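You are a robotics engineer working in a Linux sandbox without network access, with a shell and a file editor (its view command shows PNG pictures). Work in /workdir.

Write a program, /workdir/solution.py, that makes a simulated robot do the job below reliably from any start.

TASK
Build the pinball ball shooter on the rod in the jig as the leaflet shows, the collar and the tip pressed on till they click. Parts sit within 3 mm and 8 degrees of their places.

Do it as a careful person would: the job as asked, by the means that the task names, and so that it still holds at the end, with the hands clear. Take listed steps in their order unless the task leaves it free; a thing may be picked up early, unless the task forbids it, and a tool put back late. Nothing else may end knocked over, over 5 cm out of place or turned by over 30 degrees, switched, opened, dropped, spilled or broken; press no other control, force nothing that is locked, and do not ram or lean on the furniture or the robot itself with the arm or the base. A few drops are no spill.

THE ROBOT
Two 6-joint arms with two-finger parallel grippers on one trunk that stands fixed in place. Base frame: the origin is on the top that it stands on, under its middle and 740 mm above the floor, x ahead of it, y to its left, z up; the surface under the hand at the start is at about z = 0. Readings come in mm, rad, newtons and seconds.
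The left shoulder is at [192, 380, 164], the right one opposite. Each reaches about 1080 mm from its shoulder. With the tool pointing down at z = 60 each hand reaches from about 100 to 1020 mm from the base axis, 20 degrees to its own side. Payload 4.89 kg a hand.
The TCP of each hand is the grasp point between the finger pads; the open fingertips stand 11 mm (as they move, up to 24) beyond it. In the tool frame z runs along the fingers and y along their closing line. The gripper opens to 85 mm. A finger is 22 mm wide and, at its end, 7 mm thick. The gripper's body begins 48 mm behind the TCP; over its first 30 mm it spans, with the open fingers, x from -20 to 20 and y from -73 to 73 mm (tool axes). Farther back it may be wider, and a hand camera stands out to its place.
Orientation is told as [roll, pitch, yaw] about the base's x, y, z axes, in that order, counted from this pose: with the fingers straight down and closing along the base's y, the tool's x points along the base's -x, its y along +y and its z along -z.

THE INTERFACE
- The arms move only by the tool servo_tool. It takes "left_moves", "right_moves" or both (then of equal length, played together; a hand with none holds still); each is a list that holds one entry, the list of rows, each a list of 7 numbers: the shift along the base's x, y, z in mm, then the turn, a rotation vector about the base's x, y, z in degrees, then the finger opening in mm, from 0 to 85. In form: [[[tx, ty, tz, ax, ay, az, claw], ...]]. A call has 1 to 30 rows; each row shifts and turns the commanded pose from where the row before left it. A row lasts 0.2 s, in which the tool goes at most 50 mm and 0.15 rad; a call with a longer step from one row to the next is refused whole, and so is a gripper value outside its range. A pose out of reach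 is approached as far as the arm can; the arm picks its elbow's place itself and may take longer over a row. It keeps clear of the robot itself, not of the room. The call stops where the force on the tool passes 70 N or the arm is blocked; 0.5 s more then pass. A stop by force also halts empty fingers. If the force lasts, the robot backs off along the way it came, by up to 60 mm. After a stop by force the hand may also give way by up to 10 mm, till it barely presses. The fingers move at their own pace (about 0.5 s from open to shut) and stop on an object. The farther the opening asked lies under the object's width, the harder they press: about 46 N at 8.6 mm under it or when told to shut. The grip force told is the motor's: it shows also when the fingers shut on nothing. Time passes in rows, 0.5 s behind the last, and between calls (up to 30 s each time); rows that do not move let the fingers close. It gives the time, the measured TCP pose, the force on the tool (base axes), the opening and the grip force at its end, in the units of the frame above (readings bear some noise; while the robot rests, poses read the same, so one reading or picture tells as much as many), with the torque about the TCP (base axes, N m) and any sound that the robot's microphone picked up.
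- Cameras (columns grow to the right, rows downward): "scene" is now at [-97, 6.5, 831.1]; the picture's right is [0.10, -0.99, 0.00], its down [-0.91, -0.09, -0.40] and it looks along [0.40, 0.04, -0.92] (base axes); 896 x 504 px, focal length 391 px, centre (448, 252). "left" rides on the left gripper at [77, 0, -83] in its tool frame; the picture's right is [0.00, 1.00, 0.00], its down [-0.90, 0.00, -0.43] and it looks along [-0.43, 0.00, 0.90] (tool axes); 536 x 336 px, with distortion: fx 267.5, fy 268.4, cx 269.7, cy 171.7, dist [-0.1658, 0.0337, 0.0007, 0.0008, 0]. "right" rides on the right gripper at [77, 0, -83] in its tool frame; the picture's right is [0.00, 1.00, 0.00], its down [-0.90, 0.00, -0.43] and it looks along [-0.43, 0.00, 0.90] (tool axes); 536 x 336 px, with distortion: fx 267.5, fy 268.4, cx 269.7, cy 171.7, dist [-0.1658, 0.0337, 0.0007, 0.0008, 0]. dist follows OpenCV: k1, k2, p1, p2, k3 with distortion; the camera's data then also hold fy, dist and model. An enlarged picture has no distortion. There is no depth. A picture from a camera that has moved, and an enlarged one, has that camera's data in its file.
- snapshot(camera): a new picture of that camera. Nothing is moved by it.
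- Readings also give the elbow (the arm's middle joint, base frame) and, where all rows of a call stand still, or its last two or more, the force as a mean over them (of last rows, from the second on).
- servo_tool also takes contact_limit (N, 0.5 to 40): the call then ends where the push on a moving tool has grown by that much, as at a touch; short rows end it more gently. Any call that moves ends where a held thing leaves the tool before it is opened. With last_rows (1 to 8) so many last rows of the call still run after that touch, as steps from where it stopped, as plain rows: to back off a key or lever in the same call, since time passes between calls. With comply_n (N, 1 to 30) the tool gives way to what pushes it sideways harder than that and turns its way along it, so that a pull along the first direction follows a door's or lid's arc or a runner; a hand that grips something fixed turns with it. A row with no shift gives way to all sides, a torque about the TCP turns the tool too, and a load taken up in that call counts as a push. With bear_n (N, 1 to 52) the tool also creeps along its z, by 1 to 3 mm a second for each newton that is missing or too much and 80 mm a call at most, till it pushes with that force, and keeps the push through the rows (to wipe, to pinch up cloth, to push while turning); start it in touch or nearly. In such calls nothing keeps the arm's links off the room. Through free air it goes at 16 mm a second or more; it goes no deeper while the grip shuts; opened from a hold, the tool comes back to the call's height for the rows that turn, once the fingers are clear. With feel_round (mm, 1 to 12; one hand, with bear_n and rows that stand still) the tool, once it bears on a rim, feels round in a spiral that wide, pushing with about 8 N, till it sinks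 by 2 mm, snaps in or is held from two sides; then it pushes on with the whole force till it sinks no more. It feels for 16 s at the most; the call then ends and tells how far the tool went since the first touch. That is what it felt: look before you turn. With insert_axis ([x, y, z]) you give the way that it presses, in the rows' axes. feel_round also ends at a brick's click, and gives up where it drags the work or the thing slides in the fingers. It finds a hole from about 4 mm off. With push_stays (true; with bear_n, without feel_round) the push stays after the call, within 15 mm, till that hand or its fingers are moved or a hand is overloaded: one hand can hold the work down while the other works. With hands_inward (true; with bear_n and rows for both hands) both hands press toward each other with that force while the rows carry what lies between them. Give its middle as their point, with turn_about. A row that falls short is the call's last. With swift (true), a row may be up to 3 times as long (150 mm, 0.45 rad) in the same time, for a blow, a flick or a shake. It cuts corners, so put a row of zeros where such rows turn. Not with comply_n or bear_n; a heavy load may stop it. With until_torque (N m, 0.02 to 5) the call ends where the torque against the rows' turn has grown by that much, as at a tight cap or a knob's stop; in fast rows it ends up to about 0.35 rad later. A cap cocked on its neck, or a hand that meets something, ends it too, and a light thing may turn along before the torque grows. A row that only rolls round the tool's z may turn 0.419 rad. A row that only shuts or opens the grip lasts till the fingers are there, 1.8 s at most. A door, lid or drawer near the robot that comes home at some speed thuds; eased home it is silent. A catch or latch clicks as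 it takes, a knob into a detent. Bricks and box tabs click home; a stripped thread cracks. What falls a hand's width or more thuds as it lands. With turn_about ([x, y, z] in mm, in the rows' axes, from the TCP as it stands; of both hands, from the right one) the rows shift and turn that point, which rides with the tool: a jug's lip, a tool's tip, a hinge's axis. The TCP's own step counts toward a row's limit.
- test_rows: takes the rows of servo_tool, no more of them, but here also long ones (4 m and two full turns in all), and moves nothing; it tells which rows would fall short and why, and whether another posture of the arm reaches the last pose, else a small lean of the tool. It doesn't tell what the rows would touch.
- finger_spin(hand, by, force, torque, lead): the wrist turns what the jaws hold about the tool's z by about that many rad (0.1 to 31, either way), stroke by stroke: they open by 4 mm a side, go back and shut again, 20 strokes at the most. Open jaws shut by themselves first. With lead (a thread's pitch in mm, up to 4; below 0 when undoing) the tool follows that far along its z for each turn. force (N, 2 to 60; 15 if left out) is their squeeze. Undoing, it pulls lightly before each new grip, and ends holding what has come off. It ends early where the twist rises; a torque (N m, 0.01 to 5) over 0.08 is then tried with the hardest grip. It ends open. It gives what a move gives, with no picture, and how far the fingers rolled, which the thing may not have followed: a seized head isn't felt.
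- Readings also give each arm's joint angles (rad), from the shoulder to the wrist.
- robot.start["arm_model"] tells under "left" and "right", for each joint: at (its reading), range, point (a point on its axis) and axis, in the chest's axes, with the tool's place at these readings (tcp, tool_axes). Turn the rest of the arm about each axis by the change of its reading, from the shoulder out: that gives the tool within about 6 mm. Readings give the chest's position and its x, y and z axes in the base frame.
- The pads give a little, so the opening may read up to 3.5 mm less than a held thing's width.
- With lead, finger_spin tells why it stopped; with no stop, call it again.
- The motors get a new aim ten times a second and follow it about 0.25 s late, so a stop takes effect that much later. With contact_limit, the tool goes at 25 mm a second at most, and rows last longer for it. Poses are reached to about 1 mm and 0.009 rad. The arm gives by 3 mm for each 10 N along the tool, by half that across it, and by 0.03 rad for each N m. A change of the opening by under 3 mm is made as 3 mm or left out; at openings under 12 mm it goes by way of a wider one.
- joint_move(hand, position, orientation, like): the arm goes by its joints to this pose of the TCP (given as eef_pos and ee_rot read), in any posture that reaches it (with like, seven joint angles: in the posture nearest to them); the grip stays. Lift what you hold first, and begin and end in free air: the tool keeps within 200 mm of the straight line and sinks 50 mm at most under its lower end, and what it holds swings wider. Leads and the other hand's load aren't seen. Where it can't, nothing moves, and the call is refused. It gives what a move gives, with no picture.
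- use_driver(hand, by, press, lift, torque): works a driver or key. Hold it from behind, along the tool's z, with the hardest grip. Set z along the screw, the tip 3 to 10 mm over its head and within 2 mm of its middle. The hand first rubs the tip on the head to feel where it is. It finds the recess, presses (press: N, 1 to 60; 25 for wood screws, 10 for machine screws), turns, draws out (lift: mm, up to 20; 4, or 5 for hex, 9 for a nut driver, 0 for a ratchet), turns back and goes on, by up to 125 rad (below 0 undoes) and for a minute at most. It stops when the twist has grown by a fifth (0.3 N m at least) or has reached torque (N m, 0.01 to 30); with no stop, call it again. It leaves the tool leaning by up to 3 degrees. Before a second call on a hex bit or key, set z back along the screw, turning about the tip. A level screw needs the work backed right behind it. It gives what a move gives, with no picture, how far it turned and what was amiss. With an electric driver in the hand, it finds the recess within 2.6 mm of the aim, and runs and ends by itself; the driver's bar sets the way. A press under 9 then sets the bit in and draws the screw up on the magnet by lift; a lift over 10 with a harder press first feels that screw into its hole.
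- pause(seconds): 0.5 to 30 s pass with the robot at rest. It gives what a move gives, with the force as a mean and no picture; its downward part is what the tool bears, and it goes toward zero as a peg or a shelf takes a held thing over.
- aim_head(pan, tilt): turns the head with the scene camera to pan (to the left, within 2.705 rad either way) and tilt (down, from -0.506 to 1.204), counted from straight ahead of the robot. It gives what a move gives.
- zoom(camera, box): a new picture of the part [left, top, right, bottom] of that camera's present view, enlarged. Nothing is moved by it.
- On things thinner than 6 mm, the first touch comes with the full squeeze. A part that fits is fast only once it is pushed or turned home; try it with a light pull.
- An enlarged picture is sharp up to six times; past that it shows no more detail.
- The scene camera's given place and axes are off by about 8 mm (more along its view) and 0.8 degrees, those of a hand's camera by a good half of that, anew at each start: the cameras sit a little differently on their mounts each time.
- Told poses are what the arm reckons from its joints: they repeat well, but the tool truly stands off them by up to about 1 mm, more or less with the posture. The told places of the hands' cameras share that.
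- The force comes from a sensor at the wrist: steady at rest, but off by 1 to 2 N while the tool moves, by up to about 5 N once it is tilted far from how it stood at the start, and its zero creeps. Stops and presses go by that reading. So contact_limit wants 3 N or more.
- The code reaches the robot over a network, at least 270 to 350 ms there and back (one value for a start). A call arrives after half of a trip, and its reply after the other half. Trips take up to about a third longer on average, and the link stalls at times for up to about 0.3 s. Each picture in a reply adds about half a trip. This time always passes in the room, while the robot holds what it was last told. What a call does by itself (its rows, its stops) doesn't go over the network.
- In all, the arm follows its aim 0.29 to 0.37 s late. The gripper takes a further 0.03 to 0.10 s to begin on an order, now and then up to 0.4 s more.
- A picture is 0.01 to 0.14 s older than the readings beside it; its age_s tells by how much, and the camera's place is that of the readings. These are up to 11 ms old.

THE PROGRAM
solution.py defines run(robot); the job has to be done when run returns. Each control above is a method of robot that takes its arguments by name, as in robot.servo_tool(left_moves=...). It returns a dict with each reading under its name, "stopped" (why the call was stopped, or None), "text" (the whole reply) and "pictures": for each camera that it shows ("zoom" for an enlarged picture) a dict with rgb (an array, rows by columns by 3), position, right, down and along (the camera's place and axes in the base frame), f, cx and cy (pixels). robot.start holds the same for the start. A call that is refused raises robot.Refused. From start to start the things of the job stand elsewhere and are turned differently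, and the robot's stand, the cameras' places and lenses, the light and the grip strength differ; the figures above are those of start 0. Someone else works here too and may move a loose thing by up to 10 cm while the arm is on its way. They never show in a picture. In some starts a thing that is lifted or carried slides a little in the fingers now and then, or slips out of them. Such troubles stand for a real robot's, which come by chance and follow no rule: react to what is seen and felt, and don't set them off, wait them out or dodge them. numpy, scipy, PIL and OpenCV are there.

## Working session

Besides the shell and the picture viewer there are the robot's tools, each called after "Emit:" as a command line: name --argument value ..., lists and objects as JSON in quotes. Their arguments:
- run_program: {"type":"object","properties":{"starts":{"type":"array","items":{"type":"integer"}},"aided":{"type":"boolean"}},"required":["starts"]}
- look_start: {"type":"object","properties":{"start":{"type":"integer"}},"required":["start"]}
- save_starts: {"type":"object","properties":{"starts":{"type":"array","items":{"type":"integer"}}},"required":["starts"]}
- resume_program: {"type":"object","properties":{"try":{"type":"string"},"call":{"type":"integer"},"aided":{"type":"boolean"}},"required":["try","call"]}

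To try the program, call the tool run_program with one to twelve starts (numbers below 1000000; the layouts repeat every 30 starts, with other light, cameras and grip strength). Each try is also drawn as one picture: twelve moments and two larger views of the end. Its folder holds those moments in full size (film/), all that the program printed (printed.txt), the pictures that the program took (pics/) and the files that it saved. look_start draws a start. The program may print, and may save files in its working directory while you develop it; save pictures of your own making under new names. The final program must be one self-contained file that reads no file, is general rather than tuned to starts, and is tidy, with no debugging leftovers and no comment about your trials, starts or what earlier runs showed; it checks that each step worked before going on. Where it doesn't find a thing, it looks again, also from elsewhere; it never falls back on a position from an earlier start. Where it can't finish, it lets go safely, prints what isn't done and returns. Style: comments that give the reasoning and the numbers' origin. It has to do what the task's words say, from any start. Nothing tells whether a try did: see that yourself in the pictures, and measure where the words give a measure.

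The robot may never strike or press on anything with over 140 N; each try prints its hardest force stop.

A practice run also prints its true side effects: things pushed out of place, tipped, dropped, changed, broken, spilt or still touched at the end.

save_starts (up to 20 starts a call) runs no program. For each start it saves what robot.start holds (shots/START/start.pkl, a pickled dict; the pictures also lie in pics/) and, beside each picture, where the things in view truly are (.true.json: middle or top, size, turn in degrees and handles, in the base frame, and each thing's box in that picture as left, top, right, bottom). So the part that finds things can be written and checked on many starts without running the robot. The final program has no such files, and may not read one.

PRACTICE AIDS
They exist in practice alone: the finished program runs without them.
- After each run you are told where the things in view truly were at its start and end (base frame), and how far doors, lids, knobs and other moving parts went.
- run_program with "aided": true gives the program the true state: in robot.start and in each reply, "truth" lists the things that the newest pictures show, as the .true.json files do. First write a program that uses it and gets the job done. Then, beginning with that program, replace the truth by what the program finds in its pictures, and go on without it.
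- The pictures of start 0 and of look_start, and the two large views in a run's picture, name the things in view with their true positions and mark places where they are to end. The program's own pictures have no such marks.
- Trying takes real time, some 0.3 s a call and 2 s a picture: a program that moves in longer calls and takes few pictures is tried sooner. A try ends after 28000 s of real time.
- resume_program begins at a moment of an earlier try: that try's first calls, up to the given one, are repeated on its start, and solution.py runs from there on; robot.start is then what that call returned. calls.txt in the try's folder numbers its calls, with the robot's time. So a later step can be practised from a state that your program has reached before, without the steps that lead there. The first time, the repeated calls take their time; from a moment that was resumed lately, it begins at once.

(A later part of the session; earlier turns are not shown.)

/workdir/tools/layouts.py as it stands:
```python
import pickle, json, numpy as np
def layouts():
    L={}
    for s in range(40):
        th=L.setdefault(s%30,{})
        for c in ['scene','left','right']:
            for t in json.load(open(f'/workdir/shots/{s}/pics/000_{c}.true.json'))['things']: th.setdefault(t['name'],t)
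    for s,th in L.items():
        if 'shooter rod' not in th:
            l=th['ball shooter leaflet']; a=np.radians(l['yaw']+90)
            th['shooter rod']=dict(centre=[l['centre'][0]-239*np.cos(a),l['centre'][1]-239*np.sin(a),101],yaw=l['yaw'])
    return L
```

```bash
cd /workdir && cat dev/a_job.py; cat tools/lib.py tools/ds.py tools/t_plan.py
```

```text
import pickle, time, traceback
np.set_printoptions(precision=1,suppress=True,linewidth=200)
NAMES=dict(zip(PARTS,['short barrel spring','shooter housing','long shooter spring','brass shooter collar','white shooter tip']))
def true_pose(part,t):
    c=np.array(t['centre'],float)
    return standing([*c[:2],t['foot_top_z'][0]],np.radians(t['yaw'])) if t['tilt']<45 else lying(part,c,np.radians(t['yaw']))
class Spy:
    def __init__(s,robot):
        s.r=robot; s.start=robot.start; s.Refused=robot.Refused; s.T={t['name']:t for t in robot.start.get('truth',[])}; s.data=[]; s.tag=''; s.n=0; s.last=dict(robot.start); s.now={}
    def servo_tool(s,**k):
        r=s.r.servo_tool(**k); s.n+=1; s.last.update(r)
        extra=[l for l in r['text'].split('\n') if not l.startswith(('left','right','chest','clock','head','stops so'))]
        if extra: print('   call',s.n,r['clock'],[e[:110] for e in extra])
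        return r
    def zoom(s,**k):
        r=s.r.zoom(**k); s.n+=1; s.now={t['name']:t for t in r.get('truth',[])}; s.T.update(s.now)
        p=dict(r['pictures']['zoom']); p['rgb']=cv2.imencode('.png',np.ascontiguousarray(p['rgb']))[1]; h=k['camera']
        s.data.append(dict(n=s.n,tag=s.tag,hand=h,pic=p,truth=dict(s.T),now=list(s.now),read={a:b for a,b in s.last.items() if a.startswith(('left','right','clock'))}))
        return r
class Job:
    def __init__(s,robot):
        s.spy=robot; s.room=Room(); s.arms=Arms(robot,s.room); s.eyes=Eyes(robot,s.arms); s.places={}
    def say(s,*a): print(f"[{s.spy.n} t={s.arms.readings['clock']}]",*a)
    def find_jig(s):
        for hand in HANDS:
            pan,roll=s.room.joints[hand][[0,5]]
            s.arms.go(hand,np.array([pan,*FOLDED[:4],roll]))
        for quarter in (0,1,-1,2):
            for hand in HANDS:
                j=s.room.joints[hand].copy()
                aim=bearing(([250,0,0]-s.arms.tool(hand).at)*MIRROR[hand])+quarter*np.pi/2
                j[5]=np.clip(wrap(j[0]-aim),-2.9,2.9); s.arms.go(hand,j)
                s.spy.tag='wide'; v=s.eyes.picture(hand)
                r=s.spy.T.get('shooter rod')
                if r and v.inside(v.project(np.array([*r['centre'][:2],28.])),20):
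                    s.jig=standing([*r['centre'][:2],0],np.radians(r['yaw']+90))
                    s.spy.tag='jigfar'; s.eyes.picture(hand,s.jig.place(28*UP),160)
                    return
    def setup(s):
        s.find_jig(); furnish(s.room,s.jig); s.planner=Planner(s.room,s.jig)
        s.room.solids['leaflet']=slab(s.jig.place([260,0,135]),[340,620,270],bearing(s.jig.axes[:,0]))
        s.planner.choose_parks(); s.say('parks',s.room.parks)
        s.hand=hand=min(HANDS,key=lambda h:abs(np.linalg.norm(SHOULDER*MIRROR[h]-s.jig.at)-560))
        s.arms.go(other(hand),s.room.parks[other(hand)])
        s.spy.tag='leaflet'; s.eyes.look(hand,s.jig.place([140,0,60]),520,540,(10,20,30),SURVEY_RAY,('leaflet',))
        s.spy.tag='jigmid'; s.eyes.picture(hand,s.jig.place(28*UP),100)
        t=s.spy.T['ball shooter leaflet']; a=np.radians(t['yaw']+90); s.room.solids['leaflet']=easel(np.array(t['centre'])*[1,1,0]-97*heading(a),a)
        s.calibrated=set(); s.calibrate(hand)
    def calibrate(s,hand):
        s.calibrated.add(hand); top=s.jig.place(ROD_TOP*UP); used=[]
        ray=CAMERA_AXES.T@attitude(0,np.radians(38)).T@-UP
        for k in range(3):
            P=s.eyes.viewpoints(hand,top,175,(0,),ray,('stack',))
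            az=bearing(forward(hand,P)[1][:,:,2].T)
            if used: P=P[np.argsort(-np.minimum(np.abs(wrap(az[:,None]-used)).min(axis=1),1.5),kind='stable')]
            s.eyes.go_to_any(hand,P); used.append(bearing(s.arms.tool(hand).axes[:,2]))
            s.spy.tag='calib'; s.eyes.picture(hand,s.jig.place(28*UP),115)
            s.spy.tag='calibtop'; s.eyes.picture(hand,top,30)
        s.say('calib az',np.degrees(used))
    def support(s):
        if 'spring peg block' in s.spy.T: t=s.spy.T['spring peg block']; s.room.solids['block']=slab(np.array(t['centre'])*[1,1,.5],BLOCK_SIZE,np.radians(t['yaw']))
    def search(s,parts,around):
        hand=s.hand
        cells=s.jig.place([(x,y,8) for x in range(-240,241,15) for y in range(-405,406,15)])
        cells=cells[np.min([f(cells) for n,f in s.room.solids.items() if n not in('table','block')],axis=0)>8]
        near=spacing(cells,cells)<120; weight=np.exp(-np.linalg.norm(cells-around,axis=1)/250)
        unseen=np.ones(len(cells),bool); k=0
        while unseen.any() and any(p not in s.places for p in parts) and k<16:
            k+=1; target=cells[np.argmax((near@(weight*unseen))*unseen)]
            s.spy.tag='tile'; v=s.eyes.look(hand,target,250,500,(0,15,30,45),SURVEY_RAY)
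            unseen&=np.linalg.norm(cells-target,axis=1)>30
            if v is None: s.say('no view of',target); continue
            seen=v.inside(v.project(cells),22)&s.room.in_sight(hand,v.camera.at,cells); unseen&=~seen
            for p in parts:
                if p not in s.places and NAMES[p] in s.spy.now:
                    pose=true_pose(p,s.spy.T[NAMES[p]])
                    if np.linalg.norm((cells[seen]-middle_of(p,pose))[:,:2],axis=1).min(initial=99)<14:
                        s.spy.tag='cand '+p.name; s.eyes.picture(hand,middle_of(p,pose),100); s.place(p,pose)
        s.support(); s.say('tiles',k,'unseen',unseen.mean())
    def place(s,part,pose):
        s.places[part]=pose; s.room.solids[part.name]=solid_of(part,pose)
    def forget(s,part):
        s.places.pop(part,None); s.room.solids.pop(part.name,None)
    def use(s,hand):
        if hand!=s.hand: s.arms.claw[s.hand]=85; s.arms.go(s.hand,s.room.parks[s.hand]); s.hand=hand
        if hand not in s.calibrated: s.calibrate(hand)
    def pick(s,part,grip):
        hand,pose=grip.hand,s.places[part]; rise=hover_height(part,pose)*UP
        s.arms.claw[hand]=grip.opening; s.arms.reach(hand,grip.tool.shifted(rise))
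        s.spy.tag='hover '+part.name; s.eyes.picture(hand,middle_of(part,pose),70 if part is HOUSING else 50)
        seen=true_pose(part,s.spy.T[NAMES[part]])
        if NAMES[part] not in s.spy.now or np.linalg.norm(middle_of(part,seen)-middle_of(part,pose))>3: s.say('MOVED',pose.at,s.spy.T[NAMES[part]]); s.forget(part); raise Setback('moved')
        if s.arms.line(hand,grip.tool,5,contact_limit=8):
            s.arms.line(hand,grip.tool.shifted(rise)); s.forget(part); raise Setback('touched on the way down')
        width=s.arms.fingers(hand,0); tool=s.arms.tool(hand); s.say('grip',width,step_between(grip.tool,tool))
        s.forget(part)
        if not -4.2<width-grip.width<2:
            s.arms.fingers(hand,grip.opening); s.arms.shift(hand,rise); raise Setback('wrong width')
        held=tool.inverted()@pose; held.at[1]=0
        s.arms.shift(hand,rise+15*UP,20); s.inhand(hand,part,held,'lifted')
        return held
    def inhand(s,hand,part,held,tag):
        pose=s.arms.tool(hand)@held; s.spy.tag=tag+' '+part.name; s.eyes.picture(hand,middle_of(part,pose),60 if part in(HOUSING,LONG_SPRING) else 40); s.spy.data[-1]['held']=(held.at,held.axes)
        t=s.spy.T[NAMES[part]]; d=np.array(t['centre'])-middle_of(part,pose)
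        s.say(tag,part.name,'off',d,'tool',d@s.arms.tool(hand).axes,'tilt',t['tilt'],'yaw',t['yaw'],round(np.degrees(bearing(pose.axes[:,0]))),'op',s.arms.opening(hand),'F',s.arms.force(hand), '' if NAMES[part] in s.spy.now else 'UNSEEN')
        return d
    def set_down(s,part,grip,held):
        hand=grip.hand; tool=grip.goal@held.inverted(); rise=hover_height(part,grip.goal)*UP
        s.arms.reach(hand,tool.shifted(rise+15*UP),25); s.arms.line(hand,tool.shifted(-UP),5,contact_limit=5)
        s.arms.fingers(hand,40); s.arms.shift(hand,rise); s.spy.tag='setdown '+part.name; s.eyes.picture(hand,middle_of(part,grip.goal),50); s.place(part,grip.goal.shifted((s.spy.T[NAMES[part]]['centre']-middle_of(part,grip.goal))*[1,1,0]))
        s.say('set down',grip.goal.at,s.spy.T[NAMES[part]])
    def thread(s,hand,part,held):
        top,_=s.planner.onto_rod(hand,part,held); tool=top@held.inverted()
        s.arms.reach(hand,tool.shifted(45*UP),30); s.arms.line(hand,tool.shifted(12*UP),15)
        d=s.inhand(hand,part,held,'atrod')
        if np.linalg.norm(d)>30: raise Setback('lost')
        if np.linalg.norm(d)>2: tool=tool.shifted(-d)
        for k,off in enumerate([0*UP]+[1.6*heading(a) for a in np.radians([0,120,240,60,180,300])]):
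            s.arms.line(hand,tool.shifted(off+4*UP),10)
            if not s.arms.line(hand,tool.shifted(off-6*UP),1.2,contact_limit=4) or step_between(tool,s.arms.tool(hand))[2]<-2.8: break
            s.say('blocked',step_between(tool,s.arms.tool(hand))[:3],s.arms.force(hand)); s.inhand(hand,part,held,'blocked'); s.arms.shift(hand,5*UP)
        s.say('entered',k,step_between(tool,s.arms.tool(hand))[:3],s.arms.force(hand))
        low=lowest_on_rod(part,held); goal=low-ROD_TOP-(3 if low==part.seat else 0)
        for k in range(4):
            left=goal-(s.arms.tool(hand).at[2]-tool.at[2])
            touched=s.arms.shift(hand,left*UP,2 if part is TIP else 5,contact_limit=12 if part is TIP else 7)
            z=s.arms.tool(hand).at[2]-tool.at[2]+ROD_TOP; s.say('sunk to',round(z,1),touched,s.arms.force(hand),step_between(tool,s.arms.tool(hand)))
            if z<low+7: break
        s.inhand(hand,part,held,'seated')
        s.arms.fingers(hand,2*part.radius+16); s.arms.line(hand,tool.shifted(45*UP))
    def inspect(s,part):
        s.spy.tag='onrod '+part.name; v=s.eyes.look(s.hand,s.jig.place((part.seat+part.length/2)*UP),110 if part in(HOUSING,LONG_SPRING) else 70,230,(45,35,55),ignore=('stack',))
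        s.say('on rod',v is not None,s.spy.T[NAMES[part]])
    def press(s,part):
        hand=s.hand; opening=11 if part is COLLAR else 0; reach=finger_reach(opening); top=part.seat+part.length
        tools=[Pose(s.jig.place((top+reach)*UP),attitude(a,0)) for a in AZIMUTHS]
        lee=s.planner.column(hand,tools,(60,0),opening,('rod','stack')); tool=tools[np.argmin(s.planner.travel_cost(hand,tools)+99*(lee<2))]
        s.arms.claw[hand]=opening; s.arms.reach(hand,tool.shifted(55*UP)); s.arms.line(hand,tool.shifted(25*UP),15); s.say('press opening',s.arms.opening(hand))
        f0=s.arms.force(hand); s.arms.line(hand,tool.shifted(-6*UP),2,contact_limit=4); c0=s.arms.clicks
        for k in range(12):
            s.say('press',round(s.arms.tool(hand).at[2]-reach,1),s.arms.force(hand)-f0,s.arms.opening(hand),s.arms.clicks)
            if (s.arms.force(hand)-f0)[2]>48 or (s.arms.clicks>c0 and (s.arms.force(hand)-f0)[2]>25): break
            s.arms.play(hand,[np.array([0,0,-1.5,0,0,0])]*2)
        s.arms.shift(hand,70*UP)
    def mount(s,part):
        around=s.places[part].at if part in s.places else s.jig.at
        for attempt in range(5):
            try:
                if part not in s.places: s.search([part],around)
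                if part not in s.places: s.say('NOT FOUND',s.spy.T[NAMES[part]]); return False
                s.say(part.name,s.spy.T[NAMES[part]]); t0=time.time()
                grip=s.planner.plan(part,s.places[part],[s.hand]) or s.planner.plan(part,s.places[part],HANDS)
                if grip is None: s.say('NO PLAN'); return False
                s.say('plan',grip.hand,round(np.degrees(np.arcsin(grip.tool.axes[2,0]))),grip.opening,round(grip.cost,1),grip.goal and grip.goal.at,round(time.time()-t0,1))
                s.use(grip.hand); held=s.pick(part,grip)
                if grip.goal: s.set_down(part,grip,held); continue
                s.thread(grip.hand,part,held)
                if part is HOUSING: s.room.solids['stack']=solid_of(HOUSING,standing(s.jig.place(51*UP),bearing(s.jig.axes[:,1])))
                s.inspect(part)
                if part.clicks: s.press(part); s.inspect(part)
                return True
            except Setback as e:
                s.say('SETBACK',e); s.spy.tag='setback'; s.eyes.picture(s.hand); s.say(s.spy.T[NAMES[part]]); around=s.arms.tool(s.hand).at*[1,1,0]
                s.arms.fingers(s.hand,max(34,s.arms.claw[s.hand])); s.arms.shift(s.hand,30*UP)
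def run(robot):
    spy=Spy(robot); t0=time.time()
    try:
        job=Job(spy); job.setup(); job.search(PARTS,job.jig.at)
        for part in PARTS:
            if not job.mount(part): break
        job.say('done',time.time()-t0)
    except Exception: traceback.print_exc(file=__import__('sys').stdout)
    pickle.dump(spy.data,open('data.pkl','wb'))
import sys,time,pickle,glob,os; sys.path[:0]=['/workdir/tools']
for f in sorted(glob.glob('/workdir/dev/p[0-9]_*.py')): exec(compile(open(f).read(),f,'exec'))
from ds import load, montage
from layouts import layouts
np.set_printoptions(precision=2,suppress=True,linewidth=200)
NAMES=dict(zip(PARTS,['short barrel spring','shooter housing','long shooter spring','brass shooter collar','white shooter tip']))
def true_pose(part,t):
    c=np.array(t['centre'],float)
    return standing([*c[:2],t['foot_top_z'][0]],np.radians(t['yaw'])) if t['tilt']<45 else lying(part,c,np.radians(t['yaw']))
def tool_of(e,h=None):
    h=h or e['hand']; r=e['read']; return Pose(np.array(r[h+'_eef_pos']),Rotation.from_euler('xyz',r[h+'_ee_rot']).as_matrix()@TOOL_DOWN)
def world(th,e=None):
    room=Room(); r=th['shooter rod']; jig=standing([*r['centre'][:2],0],np.radians(r['yaw']+90)); furnish(room,jig)
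    t=th['ball shooter leaflet']; a=np.radians(t['yaw']+90); room.solids['leaflet']=easel(np.array(t['centre'])*[1,1,0]-97*heading(a),a)
    if 'spring peg block' in th: t=th['spring peg block']; room.solids['block']=slab(np.array(t['centre'])*[1,1,.5],BLOCK_SIZE,np.radians(t['yaw']))
    poses={p:true_pose(p,th[n]) for p,n in NAMES.items() if n in th and th[n]['centre'][2]<46 and np.linalg.norm(np.array(th[n]['centre'][:2])-jig.at[:2])>5}
    for p in poses: room.solids[p.name]=solid_of(p,poses[p])
    if e: room.joints={h:np.delete(e['read'][h+'_joint angles'],2) for h in HANDS}; room.parks=dict(room.joints)
    return room,jig,poses
import pickle, cv2, numpy as np, sys, glob
def load(run):
    d=pickle.load(open(f'/workdir/runs/{run}/data.pkl','rb'))
    for e in d: e['pic']['rgb']=cv2.imdecode(e['pic']['rgb'],1); e['run']=run
    return d
def montage(items,out,cols=4,w=440):
    ims=[]
    for img,label in items:
        img=np.ascontiguousarray(np.clip(img,0,255).astype(np.uint8)[...,::-1]); h=int(w*336/536)
        s=min(w/img.shape[1],h/img.shape[0]); i=cv2.resize(img,None,fx=s,fy=s,interpolation=cv2.INTER_AREA if s<1 else cv2.INTER_CUBIC)[:h,:w]
        i=np.pad(i,((0,h-i.shape[0]),(0,w-i.shape[1]),(0,0))); cv2.putText(i,label,(4,14),0,0.45,(0,0,255),1); ims.append(i)
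    while len(ims)%cols: ims.append(np.zeros_like(ims[0]))
    cv2.imwrite(out,np.vstack([np.hstack(ims[k:k+cols]) for k in range(0,len(ims),cols)]))
if __name__=='__main__':
    runs=sys.argv[1].split(','); sel=sys.argv[2].split(',') if len(sys.argv)>2 else ['']
    cols=int(sys.argv[3]) if len(sys.argv)>3 else 5
    it=[(e['pic']['rgb'],f"{r[-7:]} {e['n']} {e['tag']}") for r in runs for e in load(r) if any(e['tag'].startswith(s) or s==str(e['n']) for s in sel)]
    montage(it,'/workdir/view/a.png',cols,1750//cols); print(len(it))
import sys,time; sys.path[:0]=['/workdir/tools']
exec(open('/workdir/dev/p1_geom.py').read()+open('/workdir/dev/p2_plan.py').read())
from layouts import *
np.set_printoptions(precision=2,suppress=True,linewidth=160)
NAMES=dict(zip(PARTS,['short barrel spring','shooter housing','long shooter spring','brass shooter collar','white shooter tip']))
def true_pose(part,t):
    c=np.array(t['centre'],float)
    return standing([*c[:2],t['foot_top_z'][0]],np.radians(t['yaw'])) if t['tilt']<45 else lying(part,c,np.radians(t['yaw']))
def world(s,th):
    room=Room(); r=th['shooter rod']; jig=standing([*r['centre'][:2],0],np.radians(r['yaw']+90)); furnish(room,jig)
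    t=th['ball shooter leaflet']; a=np.radians(t['yaw']+90); room.solids['leaflet']=easel(np.array(t['centre'])*[1,1,0]-97*heading(a),a)
    if 'spring peg block' in th: t=th['spring peg block']; room.solids['block']=slab(np.array(t['centre'])*[1,1,.5],BLOCK_SIZE,np.radians(t['yaw']))
    poses={p:true_pose(p,th[n]) for p,n in NAMES.items() if n in th}
    for p in poses: room.solids[p.name]=solid_of(p,poses[p])
    d=pickle.load(open(f'/workdir/shots/{s}/start.pkl','rb'))
    room.joints={h:np.array([d[h+'_joint angles'][0],*FOLDED]) for h in HANDS}
    return room,jig,poses
if __name__=='__main__':
  for s,th in layouts().items():
    if len(sys.argv)>1 and str(s) not in sys.argv[1:]: continue
    room,jig,poses=world(s,th); pl=Planner(room,jig); t0=time.time(); pl.choose_parks()
    o=f"{s:2d} parks {room.parks['right'][0]:.1f} {room.parks['left'][0]:.1f}"
    for p,pose in poses.items():
        g=pl.plan(p,pose,HANDS); o+=' | '+p.name[:3]+' '
        if g is None: o+='NONE'
        else:
            o+=f"{g.hand[0]} {np.degrees(np.arcsin(g.tool.axes[2,0]*-1))*-1:.0f} o{g.opening-g.width:.0f} c{g.cost:.1f}"+(f' MOVE w{g.width:.0f} {np.linalg.norm(g.goal.at-pose.at):.0f}' if g.goal else f' f{lowest_on_rod(p,g.tool.inverted()@pose)-p.seat:.0f}')
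        del room.solids[p.name]
        if p is HOUSING: room.solids['stack']=solid_of(HOUSING,standing(jig.place(51*UP),bearing(jig.axes[:,1])))
    print(o,f'{time.time()-t0:.0f}s')
```

```bash
cd /workdir && python tools/ds.py 011_start0,011_start2,011_start3,011_start5,011_start6,011_start7,011_start8,011_start9 wide 4
```

```text
15
```

View /workdir/view/a.png

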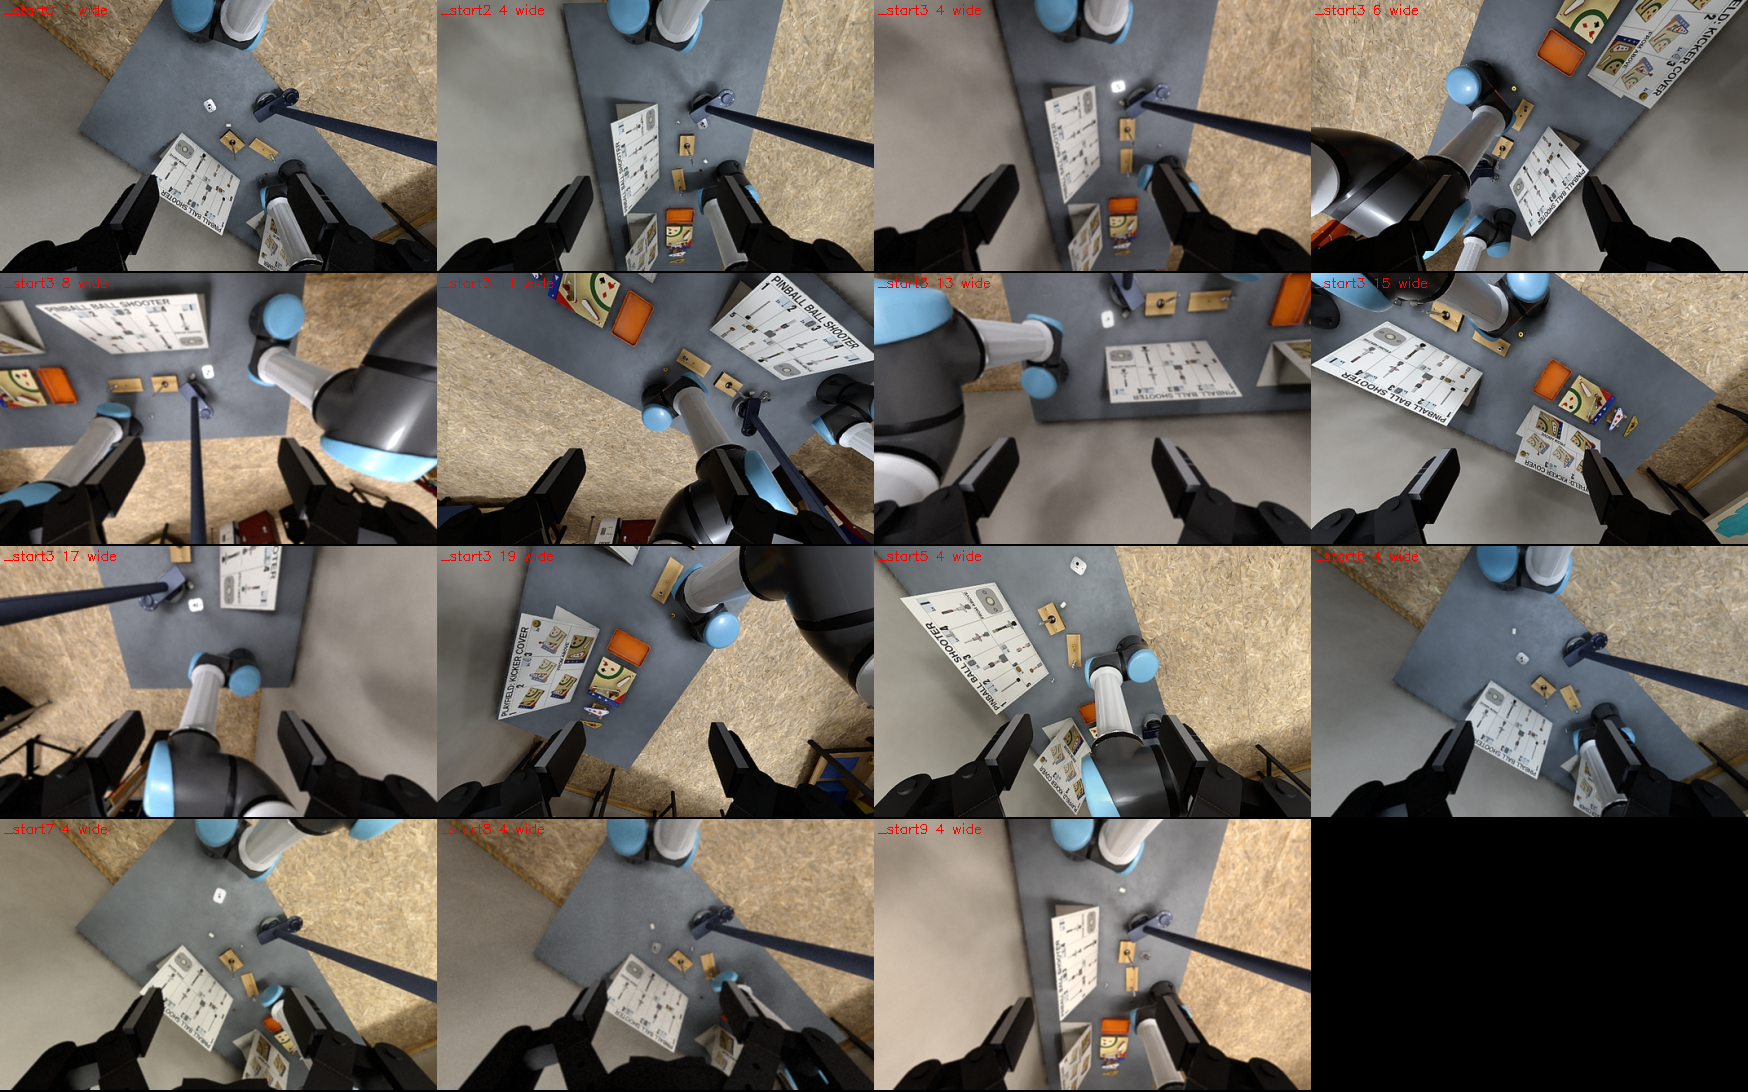

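```bash
cd /workdir && python tools/ds.py 011_start0,011_start2,011_start8,011_start9 jigfar,leaflet,jigmid,calib 5
```

```text
42
```

View /workdir/view/a.png

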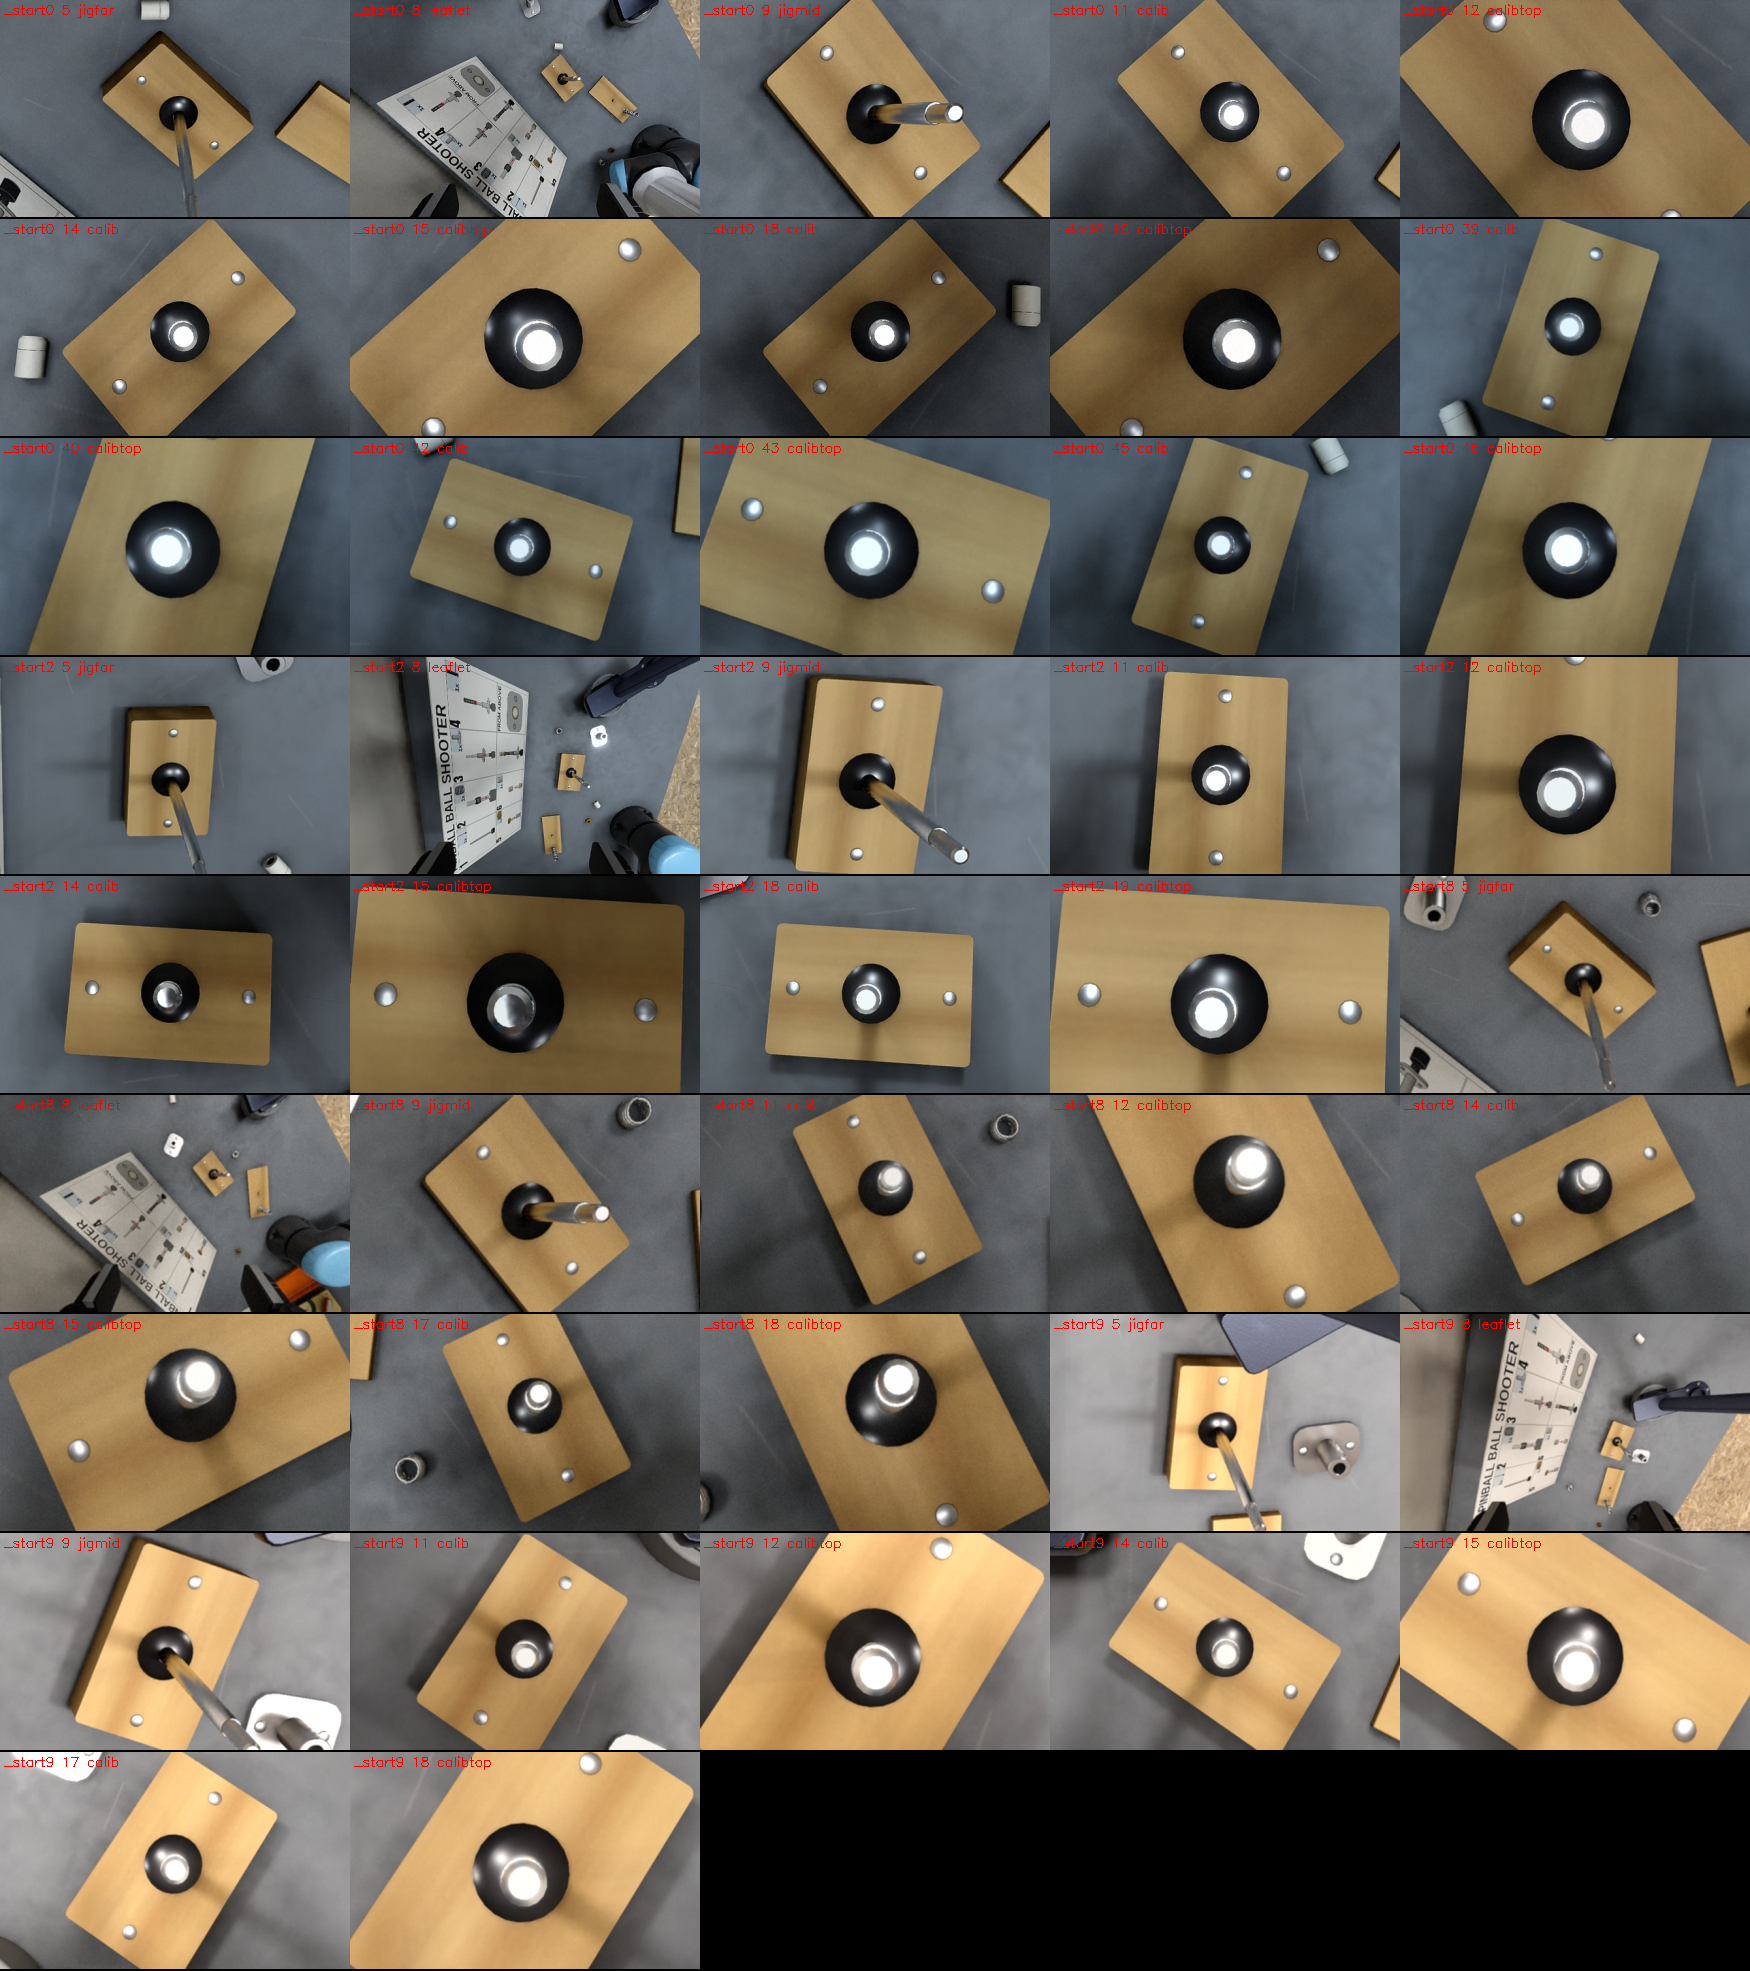

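```bash
cd /workdir && python tools/ds.py 011_start0,011_start6,011_start8,011_start12 tile 4 && cp view/a.png view/b.png && python tools/ds.py 011_start0,011_start6,011_start8,011_start12,011_start9 cand,hover 7
```

```text
22
59
```

View /workdir/view/b.png

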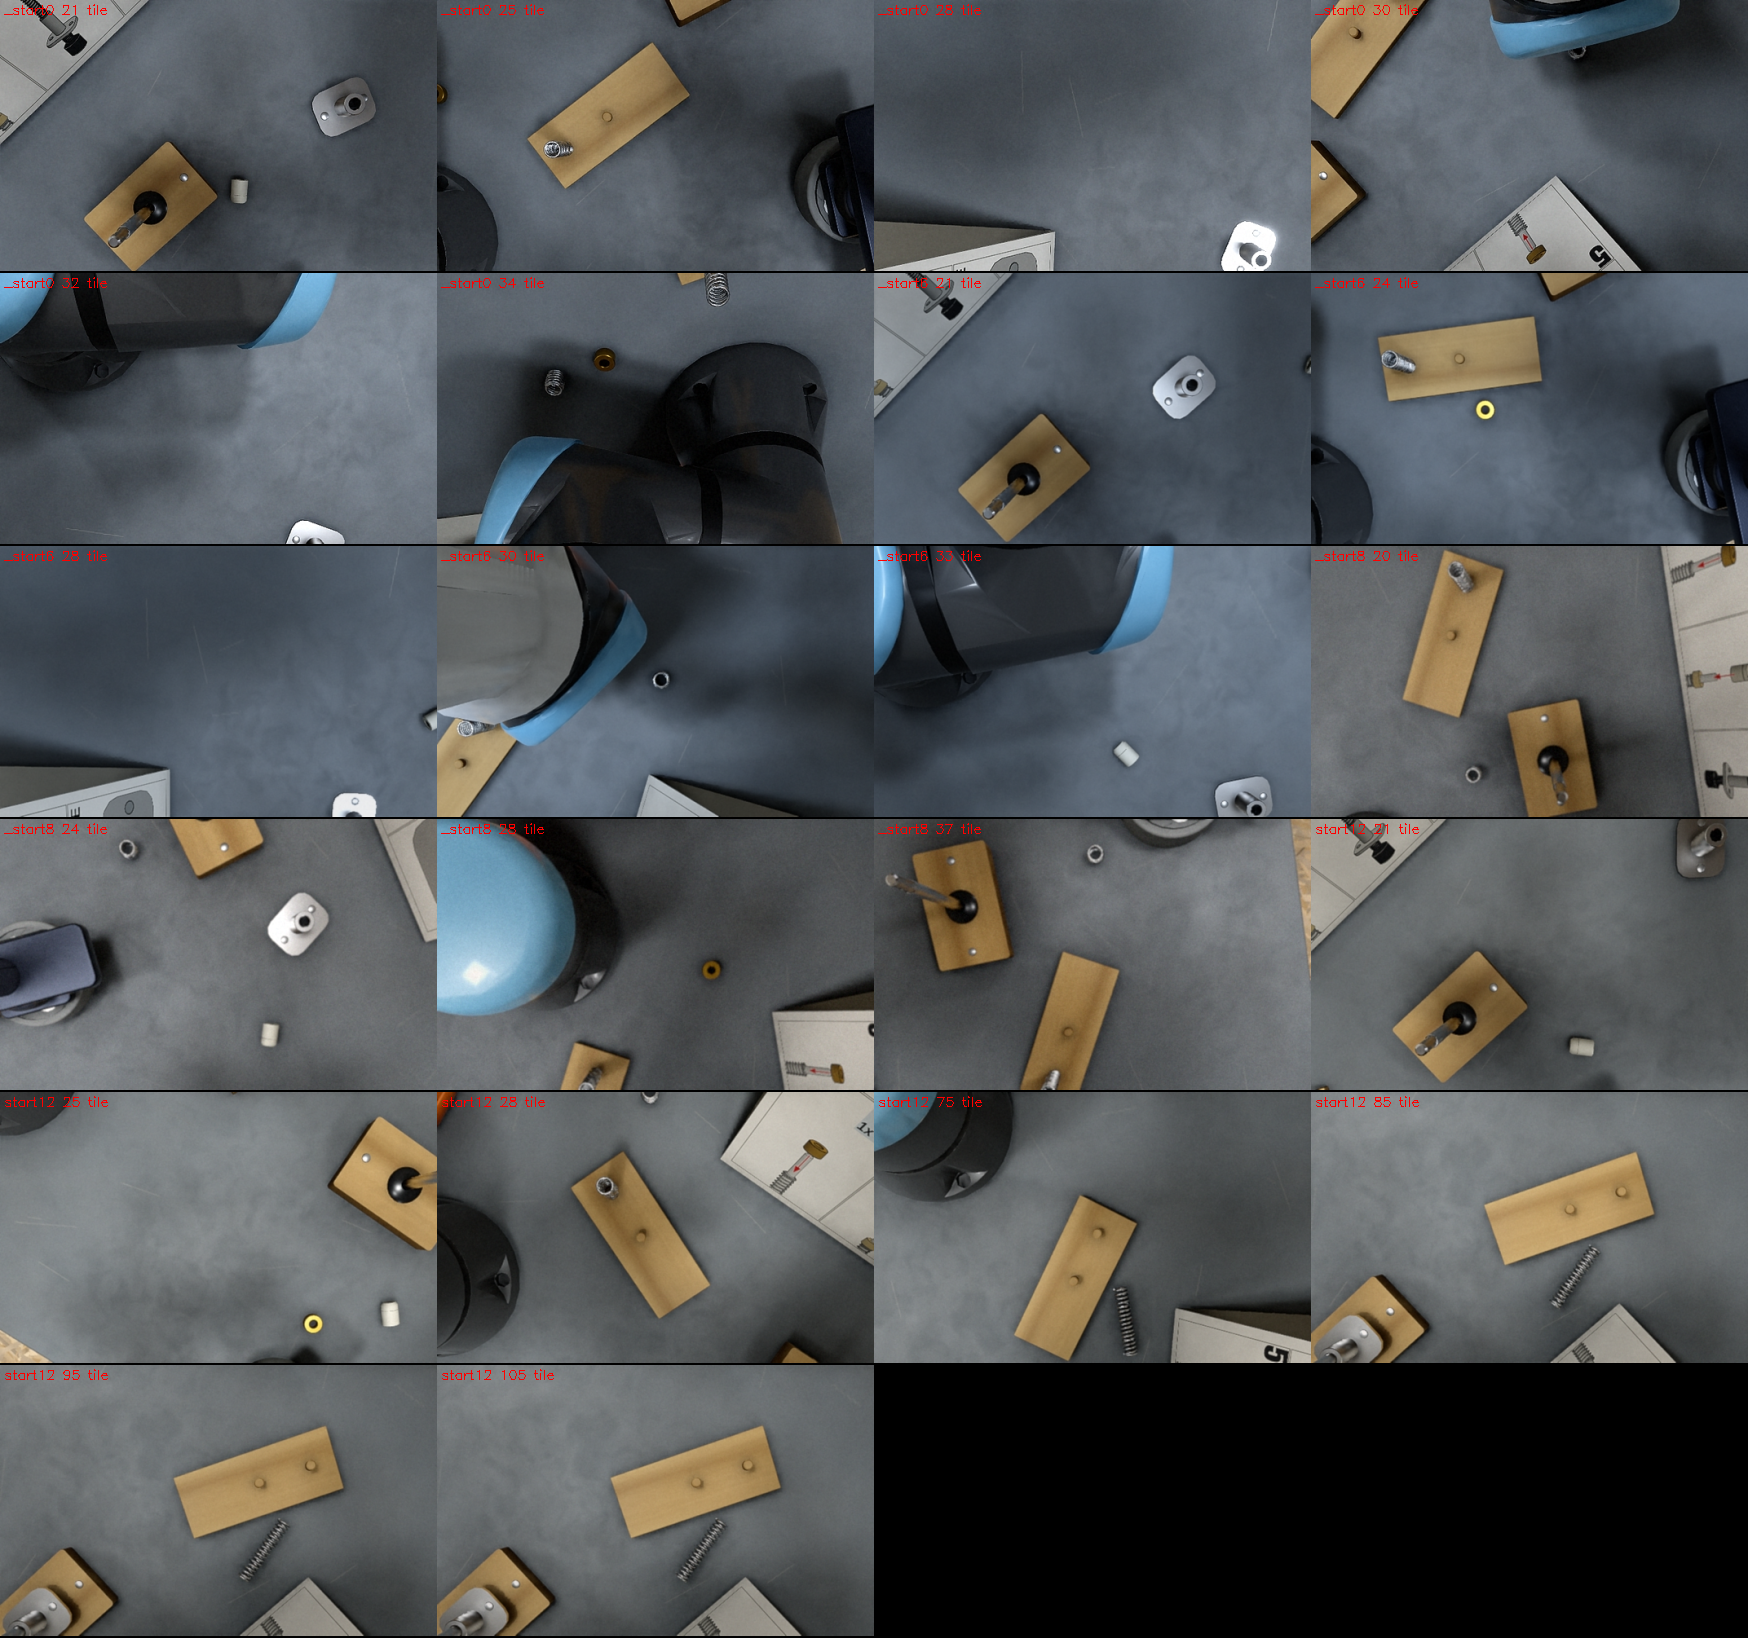

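View /workdir/view/a.png

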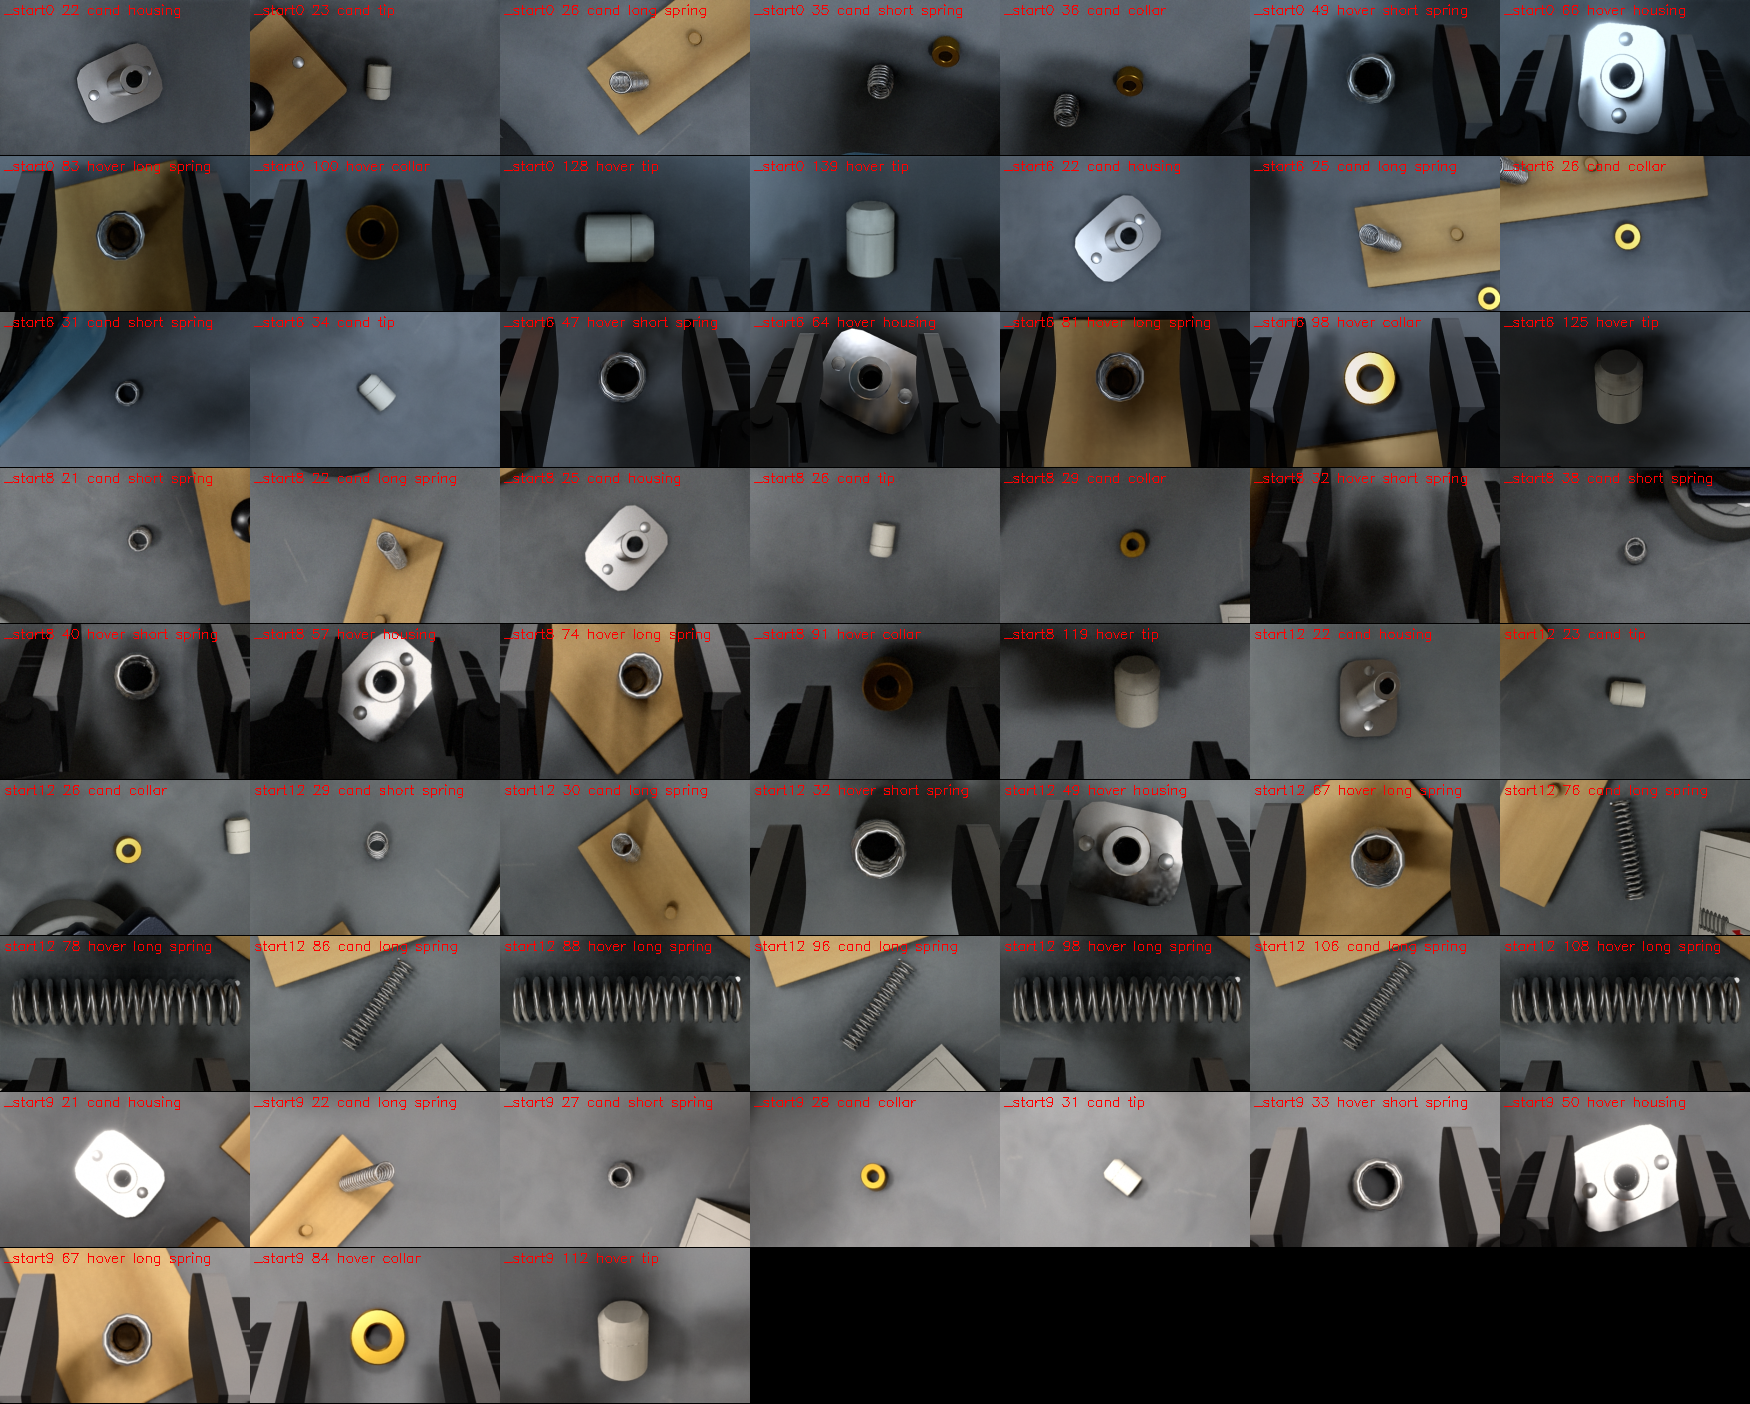

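```bash
cd /workdir && python tools/ds.py 011_start0,011_start6,011_start8 lifted,atrod,onrod 8
```

```text
52
```

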